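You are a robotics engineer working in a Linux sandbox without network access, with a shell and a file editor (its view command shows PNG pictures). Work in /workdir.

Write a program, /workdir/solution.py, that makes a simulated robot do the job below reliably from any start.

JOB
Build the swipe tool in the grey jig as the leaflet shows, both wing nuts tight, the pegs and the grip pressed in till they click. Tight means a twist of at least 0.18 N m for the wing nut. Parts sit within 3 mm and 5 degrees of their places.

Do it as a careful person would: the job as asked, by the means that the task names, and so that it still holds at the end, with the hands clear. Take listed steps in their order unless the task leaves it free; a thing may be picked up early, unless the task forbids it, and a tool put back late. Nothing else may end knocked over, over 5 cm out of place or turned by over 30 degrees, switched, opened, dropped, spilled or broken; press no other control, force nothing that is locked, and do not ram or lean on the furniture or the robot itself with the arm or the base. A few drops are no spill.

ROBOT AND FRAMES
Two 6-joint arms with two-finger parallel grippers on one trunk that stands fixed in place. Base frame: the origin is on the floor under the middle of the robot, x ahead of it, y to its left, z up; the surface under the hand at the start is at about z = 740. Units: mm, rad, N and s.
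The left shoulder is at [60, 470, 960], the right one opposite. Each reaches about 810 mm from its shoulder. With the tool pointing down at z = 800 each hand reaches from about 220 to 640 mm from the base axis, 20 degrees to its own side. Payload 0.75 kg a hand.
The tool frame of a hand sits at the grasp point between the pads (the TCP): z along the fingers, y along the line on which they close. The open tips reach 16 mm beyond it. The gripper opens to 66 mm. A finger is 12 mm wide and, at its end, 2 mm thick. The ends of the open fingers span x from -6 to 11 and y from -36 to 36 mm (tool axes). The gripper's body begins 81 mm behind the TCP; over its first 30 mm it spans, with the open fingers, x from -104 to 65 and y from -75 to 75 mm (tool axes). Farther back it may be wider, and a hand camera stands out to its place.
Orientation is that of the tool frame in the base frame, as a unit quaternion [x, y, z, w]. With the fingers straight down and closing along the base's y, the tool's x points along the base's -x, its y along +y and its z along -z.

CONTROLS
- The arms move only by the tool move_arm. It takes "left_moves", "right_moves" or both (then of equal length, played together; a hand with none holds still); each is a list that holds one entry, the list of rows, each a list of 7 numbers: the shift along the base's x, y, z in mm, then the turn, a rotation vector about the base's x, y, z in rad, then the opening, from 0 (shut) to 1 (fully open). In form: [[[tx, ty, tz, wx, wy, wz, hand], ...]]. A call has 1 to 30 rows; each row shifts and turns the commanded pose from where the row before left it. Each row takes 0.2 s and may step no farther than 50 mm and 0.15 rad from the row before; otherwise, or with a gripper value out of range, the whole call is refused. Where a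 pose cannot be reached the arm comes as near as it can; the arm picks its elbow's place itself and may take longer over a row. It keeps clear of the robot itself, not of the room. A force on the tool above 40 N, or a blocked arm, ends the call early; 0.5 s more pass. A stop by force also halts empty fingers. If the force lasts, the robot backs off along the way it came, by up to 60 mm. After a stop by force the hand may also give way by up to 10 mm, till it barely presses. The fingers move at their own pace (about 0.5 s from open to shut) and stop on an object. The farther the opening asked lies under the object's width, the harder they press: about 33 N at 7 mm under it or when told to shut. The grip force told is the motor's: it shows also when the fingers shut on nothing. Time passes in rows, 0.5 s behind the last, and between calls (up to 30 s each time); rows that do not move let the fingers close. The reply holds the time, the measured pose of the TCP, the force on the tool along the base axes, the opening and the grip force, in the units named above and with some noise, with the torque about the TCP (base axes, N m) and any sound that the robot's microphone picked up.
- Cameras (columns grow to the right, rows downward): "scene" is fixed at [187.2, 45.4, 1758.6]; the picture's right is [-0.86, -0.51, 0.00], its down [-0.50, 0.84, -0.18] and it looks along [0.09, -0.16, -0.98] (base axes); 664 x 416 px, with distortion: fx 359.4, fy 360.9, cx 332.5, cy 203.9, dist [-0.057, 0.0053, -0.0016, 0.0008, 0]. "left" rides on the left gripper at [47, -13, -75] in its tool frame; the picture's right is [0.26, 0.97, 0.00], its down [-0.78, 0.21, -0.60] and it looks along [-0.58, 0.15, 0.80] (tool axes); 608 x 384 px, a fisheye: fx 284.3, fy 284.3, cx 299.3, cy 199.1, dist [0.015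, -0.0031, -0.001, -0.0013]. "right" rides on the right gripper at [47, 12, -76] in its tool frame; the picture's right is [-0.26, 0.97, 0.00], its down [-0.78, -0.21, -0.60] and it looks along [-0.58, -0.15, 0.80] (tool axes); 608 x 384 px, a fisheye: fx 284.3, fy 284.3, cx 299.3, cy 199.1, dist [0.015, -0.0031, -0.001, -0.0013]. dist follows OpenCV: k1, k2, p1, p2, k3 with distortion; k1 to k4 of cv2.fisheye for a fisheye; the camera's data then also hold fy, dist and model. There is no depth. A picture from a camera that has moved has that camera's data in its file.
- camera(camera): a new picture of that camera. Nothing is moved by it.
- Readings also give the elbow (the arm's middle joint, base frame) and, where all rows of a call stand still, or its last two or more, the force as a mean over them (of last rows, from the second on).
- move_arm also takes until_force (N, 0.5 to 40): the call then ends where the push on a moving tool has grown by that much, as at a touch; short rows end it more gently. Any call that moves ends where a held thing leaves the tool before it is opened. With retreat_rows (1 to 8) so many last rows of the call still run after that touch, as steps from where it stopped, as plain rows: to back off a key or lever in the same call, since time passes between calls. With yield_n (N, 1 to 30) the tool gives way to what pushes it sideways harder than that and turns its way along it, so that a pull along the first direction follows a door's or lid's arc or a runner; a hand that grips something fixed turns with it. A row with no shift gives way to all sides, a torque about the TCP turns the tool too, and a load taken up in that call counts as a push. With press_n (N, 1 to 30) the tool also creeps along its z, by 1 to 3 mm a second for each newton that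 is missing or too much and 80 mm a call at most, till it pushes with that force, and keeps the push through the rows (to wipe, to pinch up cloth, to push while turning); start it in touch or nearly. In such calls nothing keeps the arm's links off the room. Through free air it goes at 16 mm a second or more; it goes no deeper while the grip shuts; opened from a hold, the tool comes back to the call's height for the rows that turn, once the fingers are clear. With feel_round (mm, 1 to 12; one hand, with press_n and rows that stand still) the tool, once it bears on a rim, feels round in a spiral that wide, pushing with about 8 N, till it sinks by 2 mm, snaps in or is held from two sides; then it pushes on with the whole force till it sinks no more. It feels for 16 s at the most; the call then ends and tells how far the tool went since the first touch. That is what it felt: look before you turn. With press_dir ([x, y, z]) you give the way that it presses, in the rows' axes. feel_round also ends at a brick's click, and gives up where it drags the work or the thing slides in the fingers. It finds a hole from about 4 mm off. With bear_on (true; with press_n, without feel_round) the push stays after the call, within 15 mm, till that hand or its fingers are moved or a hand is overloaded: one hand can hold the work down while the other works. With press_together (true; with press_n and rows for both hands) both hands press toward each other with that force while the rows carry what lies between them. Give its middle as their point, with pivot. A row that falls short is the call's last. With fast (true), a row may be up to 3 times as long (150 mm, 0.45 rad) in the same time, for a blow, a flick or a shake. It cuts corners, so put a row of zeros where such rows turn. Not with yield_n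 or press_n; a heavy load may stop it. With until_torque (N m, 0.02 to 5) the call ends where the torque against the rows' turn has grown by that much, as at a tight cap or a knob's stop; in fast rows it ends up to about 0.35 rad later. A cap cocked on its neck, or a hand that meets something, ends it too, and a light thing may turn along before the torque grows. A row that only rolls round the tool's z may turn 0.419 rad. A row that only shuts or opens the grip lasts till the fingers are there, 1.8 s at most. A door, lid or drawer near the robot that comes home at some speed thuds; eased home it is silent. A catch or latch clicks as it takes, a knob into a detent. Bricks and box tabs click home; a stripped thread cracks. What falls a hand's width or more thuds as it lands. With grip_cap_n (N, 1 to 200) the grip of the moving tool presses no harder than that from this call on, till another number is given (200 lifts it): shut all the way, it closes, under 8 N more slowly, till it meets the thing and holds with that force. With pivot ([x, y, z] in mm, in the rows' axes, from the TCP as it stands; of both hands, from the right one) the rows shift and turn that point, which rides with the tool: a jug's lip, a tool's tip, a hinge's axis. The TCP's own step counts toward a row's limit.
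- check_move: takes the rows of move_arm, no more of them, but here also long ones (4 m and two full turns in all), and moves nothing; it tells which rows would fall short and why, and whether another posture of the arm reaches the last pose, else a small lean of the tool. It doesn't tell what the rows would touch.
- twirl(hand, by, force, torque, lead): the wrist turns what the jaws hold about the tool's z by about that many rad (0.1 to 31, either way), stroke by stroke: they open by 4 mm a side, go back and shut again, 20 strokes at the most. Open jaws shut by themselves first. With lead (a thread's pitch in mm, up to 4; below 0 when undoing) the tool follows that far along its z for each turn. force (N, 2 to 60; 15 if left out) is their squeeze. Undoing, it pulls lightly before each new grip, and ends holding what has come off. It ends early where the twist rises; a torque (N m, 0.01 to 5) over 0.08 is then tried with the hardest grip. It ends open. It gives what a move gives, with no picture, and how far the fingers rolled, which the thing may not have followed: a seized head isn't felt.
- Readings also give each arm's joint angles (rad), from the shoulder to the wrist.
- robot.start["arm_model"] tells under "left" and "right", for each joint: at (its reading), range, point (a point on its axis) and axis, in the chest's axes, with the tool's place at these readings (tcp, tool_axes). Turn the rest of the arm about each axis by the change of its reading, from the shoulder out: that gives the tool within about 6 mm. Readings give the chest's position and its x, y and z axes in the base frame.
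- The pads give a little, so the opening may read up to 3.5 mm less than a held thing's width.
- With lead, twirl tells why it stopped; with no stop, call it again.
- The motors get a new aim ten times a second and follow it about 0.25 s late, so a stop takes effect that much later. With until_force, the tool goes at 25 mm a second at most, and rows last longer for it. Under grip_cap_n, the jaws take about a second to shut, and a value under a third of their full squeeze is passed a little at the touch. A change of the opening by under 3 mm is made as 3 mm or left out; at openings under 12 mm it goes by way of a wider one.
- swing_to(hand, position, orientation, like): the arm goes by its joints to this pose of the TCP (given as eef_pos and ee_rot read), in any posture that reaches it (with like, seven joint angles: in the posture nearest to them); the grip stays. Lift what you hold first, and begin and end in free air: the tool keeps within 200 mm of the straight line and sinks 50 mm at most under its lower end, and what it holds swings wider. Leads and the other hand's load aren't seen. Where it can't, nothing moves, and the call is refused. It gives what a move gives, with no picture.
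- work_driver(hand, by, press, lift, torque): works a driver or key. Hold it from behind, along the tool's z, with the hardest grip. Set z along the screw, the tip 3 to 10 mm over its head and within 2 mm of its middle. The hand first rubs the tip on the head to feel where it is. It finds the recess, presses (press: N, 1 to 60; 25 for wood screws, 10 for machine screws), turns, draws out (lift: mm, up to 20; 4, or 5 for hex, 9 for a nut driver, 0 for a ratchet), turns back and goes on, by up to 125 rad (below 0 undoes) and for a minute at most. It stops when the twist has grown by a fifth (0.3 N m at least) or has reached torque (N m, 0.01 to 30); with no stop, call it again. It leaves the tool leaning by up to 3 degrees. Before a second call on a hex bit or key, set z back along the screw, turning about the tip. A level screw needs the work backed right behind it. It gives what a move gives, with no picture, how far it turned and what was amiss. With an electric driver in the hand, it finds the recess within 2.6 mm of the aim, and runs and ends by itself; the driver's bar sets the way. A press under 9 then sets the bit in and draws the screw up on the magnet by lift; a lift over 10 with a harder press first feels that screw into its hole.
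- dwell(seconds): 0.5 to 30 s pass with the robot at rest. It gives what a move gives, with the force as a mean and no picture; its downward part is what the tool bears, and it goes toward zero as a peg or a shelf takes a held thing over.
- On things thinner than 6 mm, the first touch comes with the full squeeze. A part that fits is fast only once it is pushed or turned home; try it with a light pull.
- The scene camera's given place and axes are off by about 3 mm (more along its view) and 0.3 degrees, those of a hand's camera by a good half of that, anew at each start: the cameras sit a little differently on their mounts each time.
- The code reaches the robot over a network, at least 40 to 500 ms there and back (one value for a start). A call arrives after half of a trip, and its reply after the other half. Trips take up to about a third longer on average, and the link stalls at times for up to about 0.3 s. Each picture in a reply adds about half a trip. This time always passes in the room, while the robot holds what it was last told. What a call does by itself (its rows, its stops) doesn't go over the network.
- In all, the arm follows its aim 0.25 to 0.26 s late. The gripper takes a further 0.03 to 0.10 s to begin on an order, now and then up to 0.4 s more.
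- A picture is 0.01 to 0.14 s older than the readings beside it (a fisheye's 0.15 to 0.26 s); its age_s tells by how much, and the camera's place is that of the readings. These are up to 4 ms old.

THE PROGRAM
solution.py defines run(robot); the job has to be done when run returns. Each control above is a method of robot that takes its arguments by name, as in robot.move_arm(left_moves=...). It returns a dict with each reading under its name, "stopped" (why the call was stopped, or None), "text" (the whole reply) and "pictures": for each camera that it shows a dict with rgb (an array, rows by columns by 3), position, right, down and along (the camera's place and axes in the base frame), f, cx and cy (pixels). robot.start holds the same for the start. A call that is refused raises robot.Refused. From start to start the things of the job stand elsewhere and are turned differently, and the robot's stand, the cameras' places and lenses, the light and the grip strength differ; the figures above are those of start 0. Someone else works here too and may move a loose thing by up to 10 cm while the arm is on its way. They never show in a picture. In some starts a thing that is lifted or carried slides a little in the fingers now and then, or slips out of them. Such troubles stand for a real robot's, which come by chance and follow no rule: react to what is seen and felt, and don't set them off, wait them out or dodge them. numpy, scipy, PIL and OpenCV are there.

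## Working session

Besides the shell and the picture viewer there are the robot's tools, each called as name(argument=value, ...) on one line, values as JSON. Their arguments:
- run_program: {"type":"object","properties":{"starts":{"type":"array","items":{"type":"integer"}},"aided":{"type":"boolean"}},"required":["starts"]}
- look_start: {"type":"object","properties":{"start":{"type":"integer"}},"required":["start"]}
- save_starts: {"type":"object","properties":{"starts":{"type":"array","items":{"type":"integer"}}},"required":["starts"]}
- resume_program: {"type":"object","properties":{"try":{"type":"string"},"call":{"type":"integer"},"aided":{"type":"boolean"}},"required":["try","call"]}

Start 0 reads:
time_s: 0.0
left_eef_pos: [278.6, 75.5, 1067.9]
left_ee_rot: [0.002, 1.0, 0.007, -0.005]
left_wrist_force: [0.8, -1.4, -0.2]
left_torque: [0.05, -0.01, -0.04]
left_width: 66.0
left_grip_force: 0.1
left_joint angles: [1.065, 0.347, 0.0, 1.07, 0.002, 1.742, 1.061]
left_elbow: [137.1, 332.0, 1222.0]
right_eef_pos: [339.7, -241.6, 1024.7]
right_ee_rot: [-0.002, 1.0, -0.004, -0.005]
right_wrist_force: [0.7, 0.0, 0.2]
right_torque: [-0.08, 0.02, 0.04]
right_width: 66.0
right_grip_force: 0.1
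right_joint angles: [0.684, 0.021, 0.0, 1.665, 0.002, 1.47, 0.679]
right_elbow: [111.0, -429.0, 1259.2]
chest position: [0.1, 0.0, 959.9]
chest axes: [[1.0, 0.0, 0.0], [0.0, 1.0, 0.0], [0.0, 0.0, 1.0]]
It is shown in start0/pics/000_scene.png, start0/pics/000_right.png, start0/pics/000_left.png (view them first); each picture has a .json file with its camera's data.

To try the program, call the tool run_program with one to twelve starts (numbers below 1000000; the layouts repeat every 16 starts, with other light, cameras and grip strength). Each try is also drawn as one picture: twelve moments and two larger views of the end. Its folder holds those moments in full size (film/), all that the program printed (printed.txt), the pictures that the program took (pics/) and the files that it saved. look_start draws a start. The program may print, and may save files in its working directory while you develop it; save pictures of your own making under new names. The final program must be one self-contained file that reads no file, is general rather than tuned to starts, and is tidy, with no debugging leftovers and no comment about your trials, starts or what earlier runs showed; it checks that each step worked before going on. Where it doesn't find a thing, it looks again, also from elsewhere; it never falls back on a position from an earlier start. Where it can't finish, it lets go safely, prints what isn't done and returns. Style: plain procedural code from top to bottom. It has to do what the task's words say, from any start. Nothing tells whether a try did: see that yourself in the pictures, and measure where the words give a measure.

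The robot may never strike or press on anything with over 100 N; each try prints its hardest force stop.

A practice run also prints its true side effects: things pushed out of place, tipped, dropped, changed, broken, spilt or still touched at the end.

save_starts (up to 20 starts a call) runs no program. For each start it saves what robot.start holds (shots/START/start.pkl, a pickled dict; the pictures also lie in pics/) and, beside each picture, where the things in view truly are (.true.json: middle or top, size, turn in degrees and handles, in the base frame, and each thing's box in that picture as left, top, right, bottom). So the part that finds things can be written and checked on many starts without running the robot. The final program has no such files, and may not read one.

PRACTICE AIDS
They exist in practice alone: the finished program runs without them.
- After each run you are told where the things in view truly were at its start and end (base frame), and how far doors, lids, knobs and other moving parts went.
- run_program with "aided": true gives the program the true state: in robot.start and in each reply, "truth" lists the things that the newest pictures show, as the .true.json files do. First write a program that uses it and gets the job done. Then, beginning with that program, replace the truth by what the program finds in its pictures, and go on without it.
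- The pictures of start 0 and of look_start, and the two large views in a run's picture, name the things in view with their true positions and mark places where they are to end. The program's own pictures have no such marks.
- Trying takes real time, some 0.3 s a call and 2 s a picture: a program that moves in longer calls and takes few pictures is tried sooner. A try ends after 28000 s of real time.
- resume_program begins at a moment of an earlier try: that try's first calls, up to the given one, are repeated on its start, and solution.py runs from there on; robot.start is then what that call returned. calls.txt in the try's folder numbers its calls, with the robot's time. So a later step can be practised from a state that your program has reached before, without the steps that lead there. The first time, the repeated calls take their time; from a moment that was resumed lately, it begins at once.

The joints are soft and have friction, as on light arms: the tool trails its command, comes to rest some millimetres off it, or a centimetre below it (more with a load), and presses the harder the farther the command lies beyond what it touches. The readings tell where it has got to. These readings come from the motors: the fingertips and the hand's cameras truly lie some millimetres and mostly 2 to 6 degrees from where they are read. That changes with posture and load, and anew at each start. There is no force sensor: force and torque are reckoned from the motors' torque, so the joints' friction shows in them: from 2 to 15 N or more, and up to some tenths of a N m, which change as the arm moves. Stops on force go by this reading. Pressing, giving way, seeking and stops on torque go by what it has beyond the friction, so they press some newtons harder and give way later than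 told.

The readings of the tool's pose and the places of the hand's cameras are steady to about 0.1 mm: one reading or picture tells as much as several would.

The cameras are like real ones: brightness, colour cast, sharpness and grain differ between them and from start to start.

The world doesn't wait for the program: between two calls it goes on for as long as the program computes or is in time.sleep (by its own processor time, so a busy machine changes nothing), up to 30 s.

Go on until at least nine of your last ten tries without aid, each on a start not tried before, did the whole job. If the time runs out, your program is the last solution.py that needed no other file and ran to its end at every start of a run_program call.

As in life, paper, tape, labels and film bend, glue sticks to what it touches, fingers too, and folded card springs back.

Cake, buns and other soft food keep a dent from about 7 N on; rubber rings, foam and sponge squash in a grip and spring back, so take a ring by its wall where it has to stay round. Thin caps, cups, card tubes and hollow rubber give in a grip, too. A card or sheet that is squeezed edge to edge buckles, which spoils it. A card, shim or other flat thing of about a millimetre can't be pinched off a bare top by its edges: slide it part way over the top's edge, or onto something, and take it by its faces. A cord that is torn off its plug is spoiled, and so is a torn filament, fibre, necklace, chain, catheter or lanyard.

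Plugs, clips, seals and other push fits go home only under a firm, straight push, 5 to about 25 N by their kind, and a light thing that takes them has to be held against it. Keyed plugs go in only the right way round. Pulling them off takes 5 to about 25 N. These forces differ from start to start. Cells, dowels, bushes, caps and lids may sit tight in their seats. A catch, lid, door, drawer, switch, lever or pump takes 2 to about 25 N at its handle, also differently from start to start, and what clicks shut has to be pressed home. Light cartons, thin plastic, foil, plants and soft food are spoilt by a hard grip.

```bash
cd /workdir; ls -laR . | head -50; cat start0/pics/*.json
```

```text
.:
total 16
drwxr-xr-x  4 agent agent 4096 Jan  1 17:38 .
drwxr-xr-x 22 root  root  4096 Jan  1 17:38 ..
drwxr-xr-x  2 agent agent 4096 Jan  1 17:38 pics
drwxr-xr-x  3 agent agent 4096 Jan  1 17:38 start0

./pics:
total 8
drwxr-xr-x 2 agent agent 4096 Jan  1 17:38 .
drwxr-xr-x 4 agent agent 4096 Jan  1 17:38 ..

./start0:
total 12
drwxr-xr-x 3 agent agent 4096 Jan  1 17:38 .
drwxr-xr-x 4 agent agent 4096 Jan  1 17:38 ..
drwxr-xr-x 2 agent agent 4096 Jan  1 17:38 pics

./start0/pics:
total 1028
drwxr-xr-x 2 agent agent   4096 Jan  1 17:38 .
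drwxr-xr-x 3 agent agent   4096 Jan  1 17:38 ..
-rw-r--r-- 1 agent agent    271 Jan  1  1970 000_left.json
-rw-r--r-- 1 agent agent 342600 Jan  1  1970 000_left.png
-rw-r--r-- 1 agent agent    274 Jan  1  1970 000_right.json
-rw-r--r-- 1 agent agent 320702 Jan  1  1970 000_right.png
-rw-r--r-- 1 agent agent    271 Jan  1  1970 000_scene.json
-rw-r--r-- 1 agent agent 361861 Jan  1  1970 000_scene.png
{"position": [231.5, 61.6, 1143.8], "right": [-0.2536, 0.9672, 0.0171], "down": [0.7816, 0.1945, 0.5926], "along": [0.5698, 0.1638, -0.8053], "f": 284.3, "cx": 299.3, "cy": 199.1, "fy": 284.3, "dist": [0.015, -0.0031, -0.001, -0.0013], "model": "fisheye", "age_s": 0.245}{"position": [292.7, -229.4, 1100.5], "right": [0.2522, 0.9677, -0.0079], "down": [0.7823, -0.199, 0.5904], "along": [0.5697, -0.1551, -0.8072], "f": 284.3, "cx": 299.3, "cy": 199.1, "fy": 284.3, "dist": [0.015, -0.0031, -0.001, -0.0013], "model": "fisheye", "age_s": 0.225}{"position": [187.2, 45.4, 1758.6], "right": [-0.8584, -0.513, 0.0], "down": [-0.5043, 0.8439, -0.1831], "along": [0.0939, -0.1572, -0.9831], "f": 359.4, "cx": 332.5, "cy": 203.9, "fy": 360.9, "dist": [-0.057, 0.0053, -0.0016, 0.0008, 0], "model": "radial", "age_s": 0.1}
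```

View /workdir/start0/pics/000_scene.png

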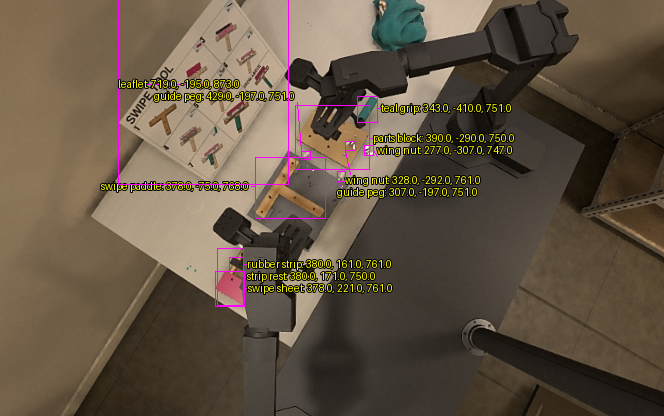

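View /workdir/start0/pics/000_right.png

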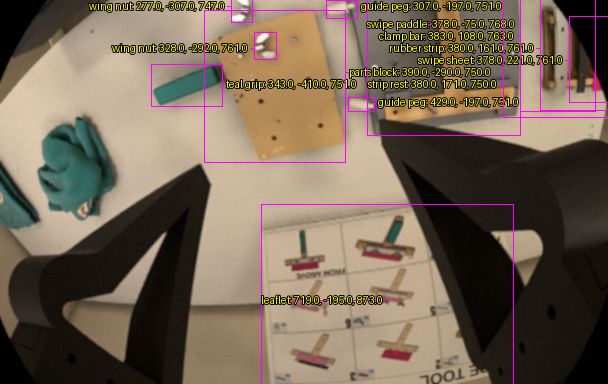

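View /workdir/start0/pics/000_left.png

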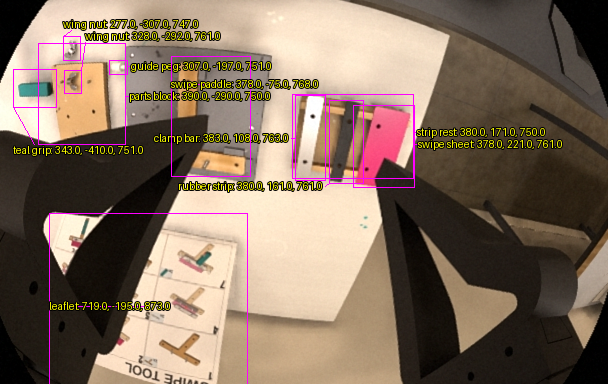

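save_starts(starts=[0,1,2,3,4,5,6,7,8,9,10,11,12,13,14,15])

```text
shots/0: start.pkl, pics/000_scene.true.json, pics/000_right.true.json, pics/000_left.true.json
shots/1: start.pkl, pics/000_scene.true.json, pics/000_right.true.json, pics/000_left.true.json
shots/2: start.pkl, pics/000_scene.true.json, pics/000_right.true.json, pics/000_left.true.json
shots/3: start.pkl, pics/000_scene.true.json, pics/000_right.true.json, pics/000_left.true.json
shots/4: start.pkl, pics/000_scene.true.json, pics/000_right.true.json, pics/000_left.true.json
shots/5: start.pkl, pics/000_scene.true.json, pics/000_right.true.json, pics/000_left.true.json
shots/6: start.pkl, pics/000_scene.true.json, pics/000_right.true.json, pics/000_left.true.json
shots/7: start.pkl, pics/000_scene.true.json, pics/000_right.true.json, pics/000_left.true.json
shots/8: start.pkl, pics/000_scene.true.json, pics/000_right.true.json, pics/000_left.true.json
shots/9: start.pkl, pics/000_scene.true.json, pics/000_right.true.json, pics/000_left.true.json
shots/10: start.pkl, pics/000_scene.true.json, pics/000_right.true.json, pics/000_left.true.json
shots/11: start.pkl, pics/000_scene.true.json, pics/000_right.true.json, pics/000_left.true.json
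shots/12: start.pkl, pics/000_scene.true.json, pics/000_right.true.json, pics/000_left.true.json
shots/13: start.pkl, pics/000_scene.true.json, pics/000_right.true.json, pics/000_left.true.json
shots/14: start.pkl, pics/000_scene.true.json, pics/000_right.true.json, pics/000_left.true.json
shots/15: start.pkl, pics/000_scene.true.json, pics/000_right.true.json, pics/000_left.true.json
```

```bash
cd /workdir; ls -R shots | head -30; cat shots/0/pics/*.true.json; nproc; free -g; python3 -V; python3 -c "import cv2, scipy, numpy; print(cv2.__version__, scipy.__version__, numpy.__version__)"; pip list 2>/dev/null
```

```text
shots:
0
1
10
11
12
13
14
15
2
3
4
5
6
7
8
9

shots/0:
pics
start.pkl

shots/0/pics:
000_left.json
000_left.png
000_left.true.json
000_right.json
000_right.png
000_right.true.json
000_scene.json
{"time_s": 0.0, "things": [{"name": "swipe sheet", "centre": [378.0, 221.0, 761.0], "size": [130.0, 56.0, 2.0], "yaw": 2.0, "tilt": 0, "foot_top_z": [760.0, 762.0], "box": [353, 105, 414, 187]}, {"name": "rubber strip", "centre": [380.0, 161.0, 761.0], "size": [130.0, 20.0, 3.0], "yaw": 2.0, "tilt": 0, "foot_top_z": [760.0, 763.0], "box": [329, 100, 363, 183]}, {"name": "clamp bar", "centre": [383.0, 108.0, 763.0], "size": [130.0, 22.0, 6.0], "yaw": 2.0, "tilt": 0, "foot_top_z": [760.0, 766.0], "box": [295, 95, 325, 180]}, {"name": "wing nut", "centre": [328.0, -292.0, 761.0], "size": [32.0, 14.0, 18.0], "yaw": -179.0, "tilt": 90, "foot_top_z": [754.0, 768.0], "box": [64, 70, 81, 93]}, {"name": "wing nut", "centre": [277.0, -307.0, 747.0], "size": [32.0, 14.0, 18.0], "yaw": -32.0, "tilt": 90, "foot_top_z": [740.0, 754.0], "box": [63, 36, 80, 60]}, {"name": "guide peg", "centre": [307.0, -197.0, 751.0], "size": [14.0, 14.0, 32.0], "yaw": -95.0, "tilt": 111, "foot_top_z":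 [739.0, 764.0], "box": [109, 60, 127, 74]}, {"name": "guide peg", "centre": [429.0, -197.0, 751.0], "size": [14.0, 14.0, 32.0], "yaw": -105.0, "tilt": 110, "foot_top_z": [739.0, 763.0]}, {"name": "teal grip", "centre": [343.0, -410.0, 751.0], "size": [26.0, 96.0, 22.0], "yaw": 0.0, "tilt": 0, "foot_top_z": [740.0, 761.0], "box": [13, 69, 56, 107]}, {"name": "parts block", "centre": [390.0, -290.0, 750.0], "size": [124.0, 180.0, 21.0], "yaw": -90.0, "tilt": 0, "foot_top_z": [740.0, 761.0], "box": [38, 43, 125, 144]}, {"name": "swipe paddle", "centre": [378.0, -75.0, 768.0], "size": [190.0, 165.0, 33.0], "yaw": -90.0, "tilt": 0, "foot_top_z": [752.0, 785.0], "box": [171, 56, 250, 176]}, {"name": "strip rest", "centre": [380.0, 171.0, 750.0], "size": [164.0, 120.0, 20.0], "yaw": -88.0, "tilt": 0, "foot_top_z": [740.0, 760.0], "box": [292, 94, 413, 178]}, {"name": "leaflet", "centre": [719.0, -195.0, 873.0], "size": [420.0, 193.0, 265.0], "yaw": -90.0, "tilt": 0, "foot_top_z": [740.0, 1005.0], "box": [49, 213, 247, 400]}]}{"time_s": 0.0, "things": [{"name": "swipe sheet", "centre": [378.0, 221.0, 761.0], "size": [130.0, 56.0, 2.0], "yaw": 2.0, "tilt": 0, "foot_top_z": [760.0, 762.0], "box": [569, 16, 615, 102]}, {"name": "rubber strip", "centre": [380.0, 161.0, 761.0], "size": [130.0, 20.0, 3.0], "yaw": 2.0, "tilt": 0, "foot_top_z": [760.0, 763.0], "box": [540, -16, 616, 110]}, {"name": "clamp bar", "centre": [383.0, 108.0, 763.0], "size": [130.0, 22.0, 6.0], "yaw": 2.0, "tilt": 0, "foot_top_z": [760.0, 766.0], "box": [520, -14, 595, 111]}, {"name": "wing nut", "centre": [328.0, -292.0, 761.0], "size": [32.0, 14.0, 18.0], "yaw": -179.0, "tilt": 90, "foot_top_z": [754.0, 768.0], "box": [254, 32, 276, 59]}, {"name": "wing nut", "centre": [277.0, -307.0, 747.0], "size": [32.0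, 14.0, 18.0], "yaw": -32.0, "tilt": 90, "foot_top_z": [740.0, 754.0], "box": [231, -5, 252, 22]}, {"name": "guide peg", "centre": [307.0, -197.0, 751.0], "size": [14.0, 14.0, 32.0], "yaw": -95.0, "tilt": 111, "foot_top_z": [739.0, 764.0], "box": [326, 0, 357, 18]}, {"name": "guide peg", "centre": [429.0, -197.0, 751.0], "size": [14.0, 14.0, 32.0], "yaw": -105.0, "tilt": 110, "foot_top_z": [739.0, 763.0], "box": [348, 97, 374, 111]}, {"name": "teal grip", "centre": [343.0, -410.0, 751.0], "size": [26.0, 96.0, 22.0], "yaw": 0.0, "tilt": 0, "foot_top_z": [740.0, 761.0], "box": [151, 64, 222, 106]}, {"name": "parts block", "centre": [390.0, -290.0, 750.0], "size": [124.0, 180.0, 21.0], "yaw": -90.0, "tilt": 0, "foot_top_z": [740.0, 761.0], "box": [204, 10, 345, 162]}, {"name": "swipe paddle", "centre": [378.0, -75.0, 768.0], "size": [190.0, 165.0, 33.0], "yaw": -90.0, "tilt": 0, "foot_top_z": [752.0, 785.0], "box": [367, -30, 520, 135]}, {"name": "strip rest", "centre": [380.0, 171.0, 750.0], "size": [164.0, 120.0, 20.0], "yaw": -88.0, "tilt": 0, "foot_top_z": [740.0, 760.0], "box": [503, -32, 618, 117]}, {"name": "leaflet", "centre": [719.0, -195.0, 873.0], "size": [420.0, 193.0, 265.0], "yaw": -90.0, "tilt": 0, "foot_top_z": [740.0, 1005.0], "box": [261, 204, 513, 401]}]}{"time_s": 0.0, "things": [{"name": "swipe sheet", "centre": [378.0, 221.0, 761.0], "size": [130.0, 56.0, 2.0], "yaw": 2.0, "tilt": 0, "foot_top_z": [760.0, 762.0], "box": [215, 271, 244, 306]}, {"name": "rubber strip", "centre": [380.0, 161.0, 761.0], "size": [130.0, 20.0, 3.0], "yaw": 2.0, "tilt": 0, "foot_top_z": [760.0, 763.0], "box": [229, 257, 243, 271]}, {"name": "clamp bar", "centre": [383.0, 108.0, 763.0], "size": [130.0, 22.0, 6.0], "yaw": 2.0, "tilt": 0, "foot_top_z": [760.0, 766.0]}, {"name":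 "wing nut", "centre": [328.0, -292.0, 761.0], "size": [32.0, 14.0, 18.0], "yaw": -179.0, "tilt": 90, "foot_top_z": [754.0, 768.0], "box": [345, 141, 355, 150]}, {"name": "wing nut", "centre": [277.0, -307.0, 747.0], "size": [32.0, 14.0, 18.0], "yaw": -32.0, "tilt": 90, "foot_top_z": [740.0, 754.0], "box": [364, 145, 373, 155]}, {"name": "guide peg", "centre": [307.0, -197.0, 751.0], "size": [14.0, 14.0, 32.0], "yaw": -95.0, "tilt": 111, "foot_top_z": [739.0, 764.0], "box": [337, 171, 345, 181]}, {"name": "guide peg", "centre": [429.0, -197.0, 751.0], "size": [14.0, 14.0, 32.0], "yaw": -105.0, "tilt": 110, "foot_top_z": [739.0, 763.0], "box": [301, 151, 310, 159]}, {"name": "teal grip", "centre": [343.0, -410.0, 751.0], "size": [26.0, 96.0, 22.0], "yaw": 0.0, "tilt": 0, "foot_top_z": [740.0, 761.0], "box": [357, 96, 377, 122]}, {"name": "parts block", "centre": [390.0, -290.0, 750.0], "size": [124.0, 180.0, 21.0], "yaw": -90.0, "tilt": 0, "foot_top_z": [740.0, 761.0], "box": [295, 105, 369, 169]}, {"name": "swipe paddle", "centre": [378.0, -75.0, 768.0], "size": [190.0, 165.0, 33.0], "yaw": -90.0, "tilt": 0, "foot_top_z": [752.0, 785.0], "box": [255, 157, 325, 218]}, {"name": "strip rest", "centre": [380.0, 171.0, 750.0], "size": [164.0, 120.0, 20.0], "yaw": -88.0, "tilt": 0, "foot_top_z": [740.0, 760.0], "box": [217, 248, 243, 305]}, {"name": "leaflet", "centre": [719.0, -195.0, 873.0], "size": [420.0, 193.0, 265.0], "yaw": -90.0, "tilt": 0, "foot_top_z": [740.0, 1005.0], "box": [118, -15, 288, 184]}]}2
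               total        used        free      shared  buff/cache   available
Mem:               3           0           3           0           0           3
Swap:              0           0           0
Python 3.13.15
4.12.0 1.16.1 2.3.5
```

```bash
cd /workdir; cat > /tmp/a.py <<'E'
import pickle, json, numpy as np, cv2, glob
d=pickle.load(open('shots/0/start.pkl','rb'))
for k,v in d.items():
    if k=='pictures':
        for c,p in v.items(): print(c,{a:(b if a!='rgb' else b.shape) for a,b in p.items()})
    else: print(k,':',v)
for s in range(16):
    th={}
    T=[]
    for f in glob.glob(f'shots/{s}/pics/*.true.json'):
        for t in json.load(open(f))['things']:
            key=(t['name'],tuple(t['centre']))
            th[key]=t
    print('---',s)
    for k in sorted(th): 
        t=th[k]; print('  ',t['name'],t['centre'],t['size'],t['yaw'],t['tilt'],t['foot_top_z'], {a:b for a,b in t.items() if a not in('name','centre','size','yaw','tilt','foot_top_z','box')} or '')
for c in ['scene','left','right']:
    ims=[cv2.imread(f'shots/{s}/pics/000_{c}.png') for s in range(16)]
    ims=[cv2.resize(i,(664,416)) for i in ims]
    for j in range(4):
        cv2.imwrite(f'/tmp/m_{c}{j}.png',np.vstack([np.hstack(ims[j*4:j*4+2]),np.hstack(ims[j*4+2:j*4+4])]))
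E
python3 /tmp/a.py
```

```text
stopped : None
text : time_s: 0.0
left_eef_pos: [278.6, 75.5, 1067.9]
left_ee_rot: [0.002, 1.0, 0.007, -0.005]
left_wrist_force: [0.8, -1.4, -0.2]
left_torque: [0.05, -0.01, -0.04]
left_width: 66.0
left_grip_force: 0.1
left_joint angles: [1.065, 0.347, 0.0, 1.07, 0.002, 1.742, 1.061]
left_elbow: [137.1, 332.0, 1222.0]
right_eef_pos: [339.7, -241.6, 1024.7]
right_ee_rot: [-0.002, 1.0, -0.004, -0.005]
right_wrist_force: [0.7, 0.0, 0.2]
right_torque: [-0.08, 0.02, 0.04]
right_width: 66.0
right_grip_force: 0.1
right_joint angles: [0.684, 0.021, 0.0, 1.665, 0.002, 1.47, 0.679]
right_elbow: [111.0, -429.0, 1259.2]
chest position: [0.1, 0.0, 959.9]
chest axes: [[1.0, 0.0, 0.0], [0.0, 1.0, 0.0], [0.0, 0.0, 1.0]]
time_s : 0.0
left_eef_pos : [278.6, 75.5, 1067.9]
left_ee_rot : [0.002, 1.0, 0.007, -0.005]
left_wrist_force : [0.8, -1.4, -0.2]
left_torque : [0.05, -0.01, -0.04]
left_width : 66.0
left_grip_force : 0.1
left_joint angles : [1.065, 0.347, 0.0, 1.07, 0.002, 1.742, 1.061]
left_elbow : [137.1, 332.0, 1222.0]
right_eef_pos : [339.7, -241.6, 1024.7]
right_ee_rot : [-0.002, 1.0, -0.004, -0.005]
right_wrist_force : [0.7, 0.0, 0.2]
right_torque : [-0.08, 0.02, 0.04]
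right_width : 66.0
right_grip_force : 0.1
right_joint angles : [0.684, 0.021, 0.0, 1.665, 0.002, 1.47, 0.679]
right_elbow : [111.0, -429.0, 1259.2]
chest position : [0.1, 0.0, 959.9]
chest axes : [[1.0, 0.0, 0.0], [0.0, 1.0, 0.0], [0.0, 0.0, 1.0]]
scene {'position': array([ 187.2,   45.4, 1758.6]), 'right': array([-0.8584, -0.513 ,  0.    ]), 'down': array([-0.5043,  0.8439, -0.1831]), 'along': array([ 0.0939, -0.1572, -0.9831]), 'f': 359.4, 'cx': 332.5, 'cy': 203.9, 'fy': 360.9, 'dist': array([-0.057 ,  0.0053, -0.0016,  0.0008,  0.    ]), 'model': 'radial', 'age_s': 0.1, 'rgb': (416, 664, 3)}
right {'position': array([ 292.7, -229.4, 1100.5]), 'right': array([ 0.2522,  0.9677, -0.0079]), 'down': array([ 0.7823, -0.199 ,  0.5904]), 'along': array([ 0.5697, -0.1551, -0.8072]), 'f': 284.3, 'cx': 299.3, 'cy': 199.1, 'fy': 284.3, 'dist': array([ 0.015 , -0.0031, -0.001 , -0.0013]), 'model': 'fisheye', 'age_s': 0.225, 'rgb': (384, 608, 3)}
left {'position': array([ 231.5,   61.6, 1143.8]), 'right': array([-0.2536,  0.9672,  0.0171]), 'down': array([0.7816, 0.1945, 0.5926]), 'along': array([ 0.5698,  0.1638, -0.8053]), 'f': 284.3, 'cx': 299.3, 'cy': 199.1, 'fy': 284.3, 'dist': array([ 0.015 , -0.0031, -0.001 , -0.0013]), 'model': 'fisheye', 'age_s': 0.245, 'rgb': (384, 608, 3)}
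arm_model : {'left': {'at': [1.06413, 0.3475, 0.0, 1.07006, 0.00262, 1.74184, 1.06064], 'range': [[-3.05433, 3.05433], [-1.81514, 1.22173], [0.0, 0.0], [0.03491, 3.10669], [-3.05433, 3.05433], [-1.8326, 2.19911], [-3.05433, 3.05433]], 'point': [[60.0, 470.0, -48.1], [60.0, 470.0, 0.0], [60.0, 470.0, 0.0], [136.7, 331.7, 261.8], [232.6, 158.9, 292.3], [280.6, 72.5, 307.6], [279.4, 74.0, 202.9]], 'axis': [[0.0, 0.0, -1.0], [0.8744, 0.4852, 0.0], [0.0, 0.0, 0.0], [0.8744, 0.4852, 0.0], [-0.4795, 0.8642, -0.1526], [0.8746, 0.4848, -0.0026], [0.0108, -0.0143, 0.9998]], 'slides': [False, False, False, False, False, False, False], 'tcp': [278.5, 75.3, 107.9], 'tool_axes': [[-0.9999, 0.0031, 0.0101], [0.0033, 0.9999, 0.0142], [-0.01, 0.0143, -0.9998]]}, 'right': {'at': [0.68347, 0.02042, 0.0, 1.66504, 0.00209, 1.46887, 0.67928], 'range': [[-3.05433, 3.05433], [-1.81514, 1.22173], [0.0, 0.0], [0.03491, 3.10669], [-3.05433, 3.05433], [-1.8326, 2.19911], [-3.05433, 3.05433]], 'point': [[60.0, -470.0, -48.0], [60.0, -470.0, 0.0], [60.0, -470.0, 0.0], [110.9, -428.5, 298.7], [265.0, -303.0, 275.8], [342.0, -240.3, 264.4], [340.8, -241.0, 159.6]], 'axis': [[0.0, 0.0, 1.0], [-0.6315, 0.7753, 0.0], [0.0, 0.0, 0.0], [-0.6315, 0.7753, 0.0], [0.7702, 0.6274, -0.1145], [-0.6314, 0.7755, 0.0021], [-0.0112, -0.0065, -0.9999]], 'slides': [False, False, False, False, False, False, False], 'tcp': [339.8, -241.6, 64.6], 'tool_axes': [[-0.9999, -0.0031, 0.0105], [-0.0032, 1.0, -0.0065], [-0.0104, -0.0065, -0.9999]]}}
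--- 0
   clamp bar [383.0, 108.0, 763.0] [130.0, 22.0, 6.0] 2.0 0 [760.0, 766.0] 
   guide peg [307.0, -197.0, 751.0] [14.0, 14.0, 32.0] -95.0 111 [739.0, 764.0] 
   guide peg [429.0, -197.0, 751.0] [14.0, 14.0, 32.0] -105.0 110 [739.0, 763.0] 
   leaflet [719.0, -195.0, 873.0] [420.0, 193.0, 265.0] -90.0 0 [740.0, 1005.0] 
   parts block [390.0, -290.0, 750.0] [124.0, 180.0, 21.0] -90.0 0 [740.0, 761.0] 
   rubber strip [380.0, 161.0, 761.0] [130.0, 20.0, 3.0] 2.0 0 [760.0, 763.0] 
   strip rest [380.0, 171.0, 750.0] [164.0, 120.0, 20.0] -88.0 0 [740.0, 760.0] 
   swipe paddle [378.0, -75.0, 768.0] [190.0, 165.0, 33.0] -90.0 0 [752.0, 785.0] 
   swipe sheet [378.0, 221.0, 761.0] [130.0, 56.0, 2.0] 2.0 0 [760.0, 762.0] 
   teal grip [343.0, -410.0, 751.0] [26.0, 96.0, 22.0] 0.0 0 [740.0, 761.0] 
   wing nut [277.0, -307.0, 747.0] [32.0, 14.0, 18.0] -32.0 90 [740.0, 754.0] 
   wing nut [328.0, -292.0, 761.0] [32.0, 14.0, 18.0] -179.0 90 [754.0, 768.0] 
--- 1
   clamp bar [393.0, 231.0, 763.0] [130.0, 22.0, 6.0] 4.0 0 [760.0, 766.0] 
   guide peg [444.0, -266.0, 747.0] [14.0, 14.0, 32.0] 3.0 90 [740.0, 754.0] 
   guide peg [470.0, -172.0, 747.0] [14.0, 14.0, 32.0] -7.0 90 [740.0, 754.0] 
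   leaflet [696.0, 192.0, 873.0] [420.0, 193.0, 265.0] -91.0 0 [740.0, 1005.0] 
   parts block [368.0, -133.0, 750.0] [124.0, 180.0, 21.0] -106.0 0 [740.0, 761.0] 
   rubber strip [390.0, 284.0, 761.0] [130.0, 20.0, 3.0] 4.0 0 [760.0, 763.0] 
   strip rest [389.0, 294.0, 750.0] [164.0, 120.0, 20.0] -86.0 0 [740.0, 760.0] 
   swipe paddle [428.0, 75.0, 768.0] [190.0, 165.0, 33.0] -90.0 0 [752.0, 785.0] 
   swipe sheet [386.0, 344.0, 761.0] [130.0, 56.0, 2.0] 4.0 0 [760.0, 762.0] 
   teal grip [574.0, -204.0, 751.0] [26.0, 96.0, 22.0] 112.0 0 [740.0, 762.0] 
   wing nut [334.0, -65.0, 761.0] [32.0, 14.0, 18.0] -140.0 90 [754.0, 768.0] 
   wing nut [588.0, -126.0, 747.0] [32.0, 14.0, 18.0] 88.0 90 [740.0, 754.0] 
--- 2
   clamp bar [471.0, 93.0, 763.0] [130.0, 22.0, 6.0] -4.0 0 [760.0, 766.0] 
   guide peg [468.0, -418.0, 747.0] [14.0, 14.0, 32.0] 151.0 90 [740.0, 754.0] 
   guide peg [688.0, -291.0, 747.0] [14.0, 14.0, 32.0] 89.0 90 [740.0, 754.0] 
   parts block [588.0, -302.0, 750.0] [124.0, 180.0, 21.0] -87.0 0 [740.0, 761.0] 
   rubber strip [475.0, 146.0, 761.0] [130.0, 20.0, 3.0] -4.0 0 [760.0, 763.0] 
   strip rest [475.0, 156.0, 750.0] [164.0, 120.0, 20.0] -94.0 0 [740.0, 760.0] 
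   swipe paddle [528.0, -75.0, 768.0] [190.0, 165.0, 33.0] -90.0 0 [752.0, 785.0] 
   swipe sheet [479.0, 206.0, 761.0] [130.0, 56.0, 2.0] -4.0 0 [760.0, 762.0] 
   teal grip [618.0, -224.0, 750.0] [26.0, 96.0, 22.0] -87.0 34 [734.0, 766.0] 
   wing nut [397.0, -281.0, 747.0] [32.0, 14.0, 18.0] 126.0 90 [740.0, 754.0] 
   wing nut [426.0, -366.0, 747.0] [32.0, 14.0, 18.0] -127.0 90 [740.0, 754.0] 
--- 3
   clamp bar [492.0, 127.0, 763.0] [130.0, 22.0, 6.0] 4.0 0 [760.0, 766.0] 
   guide peg [296.0, -293.0, 747.0] [14.0, 14.0, 32.0] -52.0 90 [740.0, 754.0] 
   guide peg [597.0, -205.0, 747.0] [14.0, 14.0, 32.0] -14.0 90 [740.0, 754.0] 
   leaflet [704.0, 46.0, 873.0] [420.0, 193.0, 265.0] -87.0 0 [740.0, 1005.0] 
   parts block [440.0, -240.0, 750.0] [124.0, 180.0, 21.0] -90.0 0 [740.0, 761.0] 
   rubber strip [488.0, 180.0, 761.0] [130.0, 20.0, 3.0] 4.0 0 [760.0, 763.0] 
   strip rest [487.0, 190.0, 750.0] [164.0, 120.0, 20.0] -86.0 0 [740.0, 760.0] 
   swipe paddle [428.0, -25.0, 768.0] [190.0, 165.0, 33.0] -90.0 0 [752.0, 785.0] 
   swipe sheet [483.0, 240.0, 761.0] [130.0, 56.0, 2.0] 4.0 0 [760.0, 762.0] 
   teal grip [293.0, -75.0, 751.0] [26.0, 96.0, 22.0] 165.0 0 [740.0, 761.0] 
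   wing nut [322.0, -236.0, 747.0] [32.0, 14.0, 18.0] -84.0 90 [740.0, 754.0] 
   wing nut [425.0, -373.0, 747.0] [32.0, 14.0, 18.0] -155.0 90 [740.0, 754.0] 
--- 4
   clamp bar [451.0, 102.0, 763.0] [130.0, 22.0, 6.0] -11.0 0 [760.0, 766.0] 
   guide peg [617.0, -266.0, 747.0] [14.0, 14.0, 32.0] -73.0 90 [740.0, 754.0] 
   guide peg [627.0, -308.0, 747.0] [14.0, 14.0, 32.0] -156.0 90 [740.0, 754.0] 
   parts block [490.0, -290.0, 750.0] [124.0, 180.0, 21.0] -90.0 0 [740.0, 761.0] 
   rubber strip [461.0, 154.0, 761.0] [130.0, 20.0, 3.0] -11.0 0 [760.0, 763.0] 
   strip rest [463.0, 164.0, 750.0] [164.0, 120.0, 20.0] -101.0 0 [740.0, 760.0] 
   swipe paddle [478.0, -75.0, 768.0] [190.0, 165.0, 33.0] -90.0 0 [752.0, 785.0] 
   swipe sheet [473.0, 213.0, 761.0] [130.0, 56.0, 2.0] -11.0 0 [760.0, 762.0] 
   teal grip [339.0, -362.0, 751.0] [26.0, 96.0, 22.0] 162.0 0 [740.0, 761.0] 
   wing nut [349.0, -184.0, 747.0] [32.0, 14.0, 18.0] 88.0 90 [740.0, 754.0] 
   wing nut [596.0, -378.0, 747.0] [32.0, 14.0, 18.0] 159.0 90 [740.0, 754.0] 
--- 5
   clamp bar [478.0, 59.0, 763.0] [130.0, 22.0, 6.0] 2.0 0 [760.0, 766.0] 
   guide peg [567.0, -54.0, 747.0] [14.0, 14.0, 32.0] 54.0 90 [740.0, 754.0] 
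   guide peg [572.0, -416.0, 747.0] [14.0, 14.0, 32.0] 33.0 90 [740.0, 754.0] 
   parts block [440.0, -340.0, 750.0] [124.0, 180.0, 21.0] -90.0 0 [740.0, 761.0] 
   rubber strip [476.0, 112.0, 761.0] [130.0, 20.0, 3.0] 2.0 0 [760.0, 763.0] 
   strip rest [475.0, 122.0, 750.0] [164.0, 120.0, 20.0] -88.0 0 [740.0, 760.0] 
   swipe paddle [428.0, -125.0, 768.0] [190.0, 165.0, 33.0] -90.0 0 [752.0, 785.0] 
   swipe sheet [473.0, 172.0, 761.0] [130.0, 56.0, 2.0] 2.0 0 [760.0, 762.0] 
   teal grip [587.0, -228.0, 751.0] [26.0, 96.0, 22.0] 93.0 0 [740.0, 761.0] 
   wing nut [452.0, -255.0, 747.0] [32.0, 14.0, 18.0] -117.0 90 [740.0, 754.0] 
   wing nut [554.0, -380.0, 747.0] [32.0, 14.0, 18.0] -149.0 90 [740.0, 754.0] 
--- 6
   clamp bar [497.0, 246.0, 763.0] [130.0, 22.0, 6.0] 7.0 0 [760.0, 766.0] 
   guide peg [293.0, -92.0, 747.0] [14.0, 14.0, 32.0] 81.0 90 [740.0, 754.0] 
   guide peg [564.0, -151.0, 747.0] [14.0, 14.0, 32.0] 79.0 90 [740.0, 754.0] 
   leaflet [729.0, -6.0, 873.0] [420.0, 193.0, 265.0] -85.0 0 [740.0, 1005.0] 
   parts block [433.0, -138.0, 750.0] [124.0, 180.0, 21.0] -88.0 0 [740.0, 761.0] 
   rubber strip [491.0, 298.0, 761.0] [130.0, 20.0, 3.0] 7.0 0 [760.0, 763.0] 
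   strip rest [490.0, 308.0, 750.0] [164.0, 120.0, 20.0] -83.0 0 [740.0, 760.0] 
   swipe paddle [427.0, 75.0, 768.0] [190.0, 165.0, 33.0] -90.0 0 [752.0, 785.0] 
   swipe sheet [484.0, 358.0, 761.0] [130.0, 56.0, 2.0] 7.0 0 [760.0, 762.0] 
   teal grip [271.0, 2.0, 751.0] [26.0, 96.0, 22.0] -176.0 0 [740.0, 761.0] 
   wing nut [321.0, 210.0, 747.0] [32.0, 14.0, 18.0] -87.0 90 [740.0, 754.0] 
   wing nut [535.0, -83.0, 747.0] [32.0, 14.0, 18.0] 131.0 90 [740.0, 754.0] 
--- 7
   clamp bar [488.0, 123.0, 763.0] [130.0, 22.0, 6.0] 0.0 0 [760.0, 766.0] 
   guide peg [297.0, -219.0, 747.0] [14.0, 14.0, 32.0] -65.0 90 [740.0, 754.0] 
   guide peg [572.0, -89.0, 747.0] [14.0, 14.0, 32.0] 180.0 90 [740.0, 754.0] 
   parts block [423.0, -233.0, 750.0] [124.0, 180.0, 21.0] -85.0 0 [740.0, 761.0] 
   rubber strip [487.0, 176.0, 761.0] [130.0, 20.0, 3.0] 0.0 0 [760.0, 763.0] 
   strip rest [487.0, 186.0, 750.0] [164.0, 120.0, 20.0] -90.0 0 [740.0, 760.0] 
   swipe paddle [428.0, -25.0, 768.0] [190.0, 165.0, 33.0] -90.0 0 [752.0, 785.0] 
   swipe sheet [487.0, 236.0, 761.0] [130.0, 56.0, 2.0] 0.0 0 [760.0, 762.0] 
   teal grip [668.0, -279.0, 751.0] [26.0, 96.0, 22.0] -145.0 0 [740.0, 761.0] 
   wing nut [342.0, -308.0, 751.0] [32.0, 14.0, 18.0] 114.0 57 [733.0, 769.0] 
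   wing nut [437.0, -335.0, 747.0] [32.0, 14.0, 18.0] -116.0 90 [740.0, 754.0] 
--- 8
   clamp bar [340.0, 79.0, 763.0] [130.0, 22.0, 6.0] 4.0 0 [760.0, 766.0] 
   guide peg [308.0, -335.0, 747.0] [14.0, 14.0, 32.0] 30.0 90 [740.0, 754.0] 
   guide peg [526.0, -394.0, 747.0] [14.0, 14.0, 32.0] 161.0 90 [740.0, 754.0] 
   parts block [439.0, -298.0, 750.0] [124.0, 180.0, 21.0] -94.0 0 [740.0, 761.0] 
   rubber strip [336.0, 132.0, 761.0] [130.0, 20.0, 3.0] 4.0 0 [760.0, 763.0] 
   strip rest [335.0, 142.0, 750.0] [164.0, 120.0, 20.0] -86.0 0 [740.0, 760.0] 
   swipe paddle [428.0, -75.0, 768.0] [190.0, 165.0, 33.0] -90.0 0 [752.0, 785.0] 
   swipe sheet [331.0, 191.0, 761.0] [130.0, 56.0, 2.0] 4.0 0 [760.0, 762.0] 
   teal grip [555.0, -11.0, 750.0] [26.0, 96.0, 22.0] 10.0 34 [734.0, 766.0] 
   wing nut [297.0, -138.0, 747.0] [32.0, 14.0, 18.0] -91.0 90 [740.0, 754.0] 
   wing nut [552.0, -272.0, 747.0] [32.0, 14.0, 18.0] 131.0 90 [740.0, 754.0] 
--- 9
   clamp bar [393.0, 138.0, 763.0] [130.0, 22.0, 6.0] 3.0 0 [760.0, 766.0] 
   guide peg [302.0, -218.0, 747.0] [14.0, 14.0, 32.0] -67.0 90 [740.0, 754.0] 
   guide peg [358.0, -301.0, 747.0] [14.0, 14.0, 32.0] -68.0 90 [740.0, 754.0] 
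   leaflet [655.0, 94.0, 873.0] [420.0, 193.0, 265.0] -85.0 0 [740.0, 1005.0] 
   parts block [437.0, -228.0, 750.0] [124.0, 180.0, 21.0] -94.0 0 [740.0, 761.0] 
   rubber strip [391.0, 191.0, 761.0] [130.0, 20.0, 3.0] 3.0 0 [760.0, 763.0] 
   strip rest [390.0, 201.0, 750.0] [164.0, 120.0, 20.0] -87.0 0 [740.0, 760.0] 
   swipe paddle [428.0, -25.0, 768.0] [190.0, 165.0, 33.0] -90.0 0 [752.0, 785.0] 
   swipe sheet [388.0, 251.0, 761.0] [130.0, 56.0, 2.0] 3.0 0 [760.0, 762.0] 
   teal grip [647.0, -258.0, 751.0] [26.0, 96.0, 22.0] 5.0 0 [740.0, 761.0] Traceback (most recent call last):
  File "/tmp/a.py", line 16, in <module>
    t=th[k]; print('  ',t['name'],t['centre'],t['size'],t['yaw'],t['tilt'],t['foot_top_z'], {a:b for a,b in t.items() if a not in('name','centre','size','yaw','tilt','foot_top_z','box')} or '')
                                              ~^^^^^^^^
KeyError: 'size'
```

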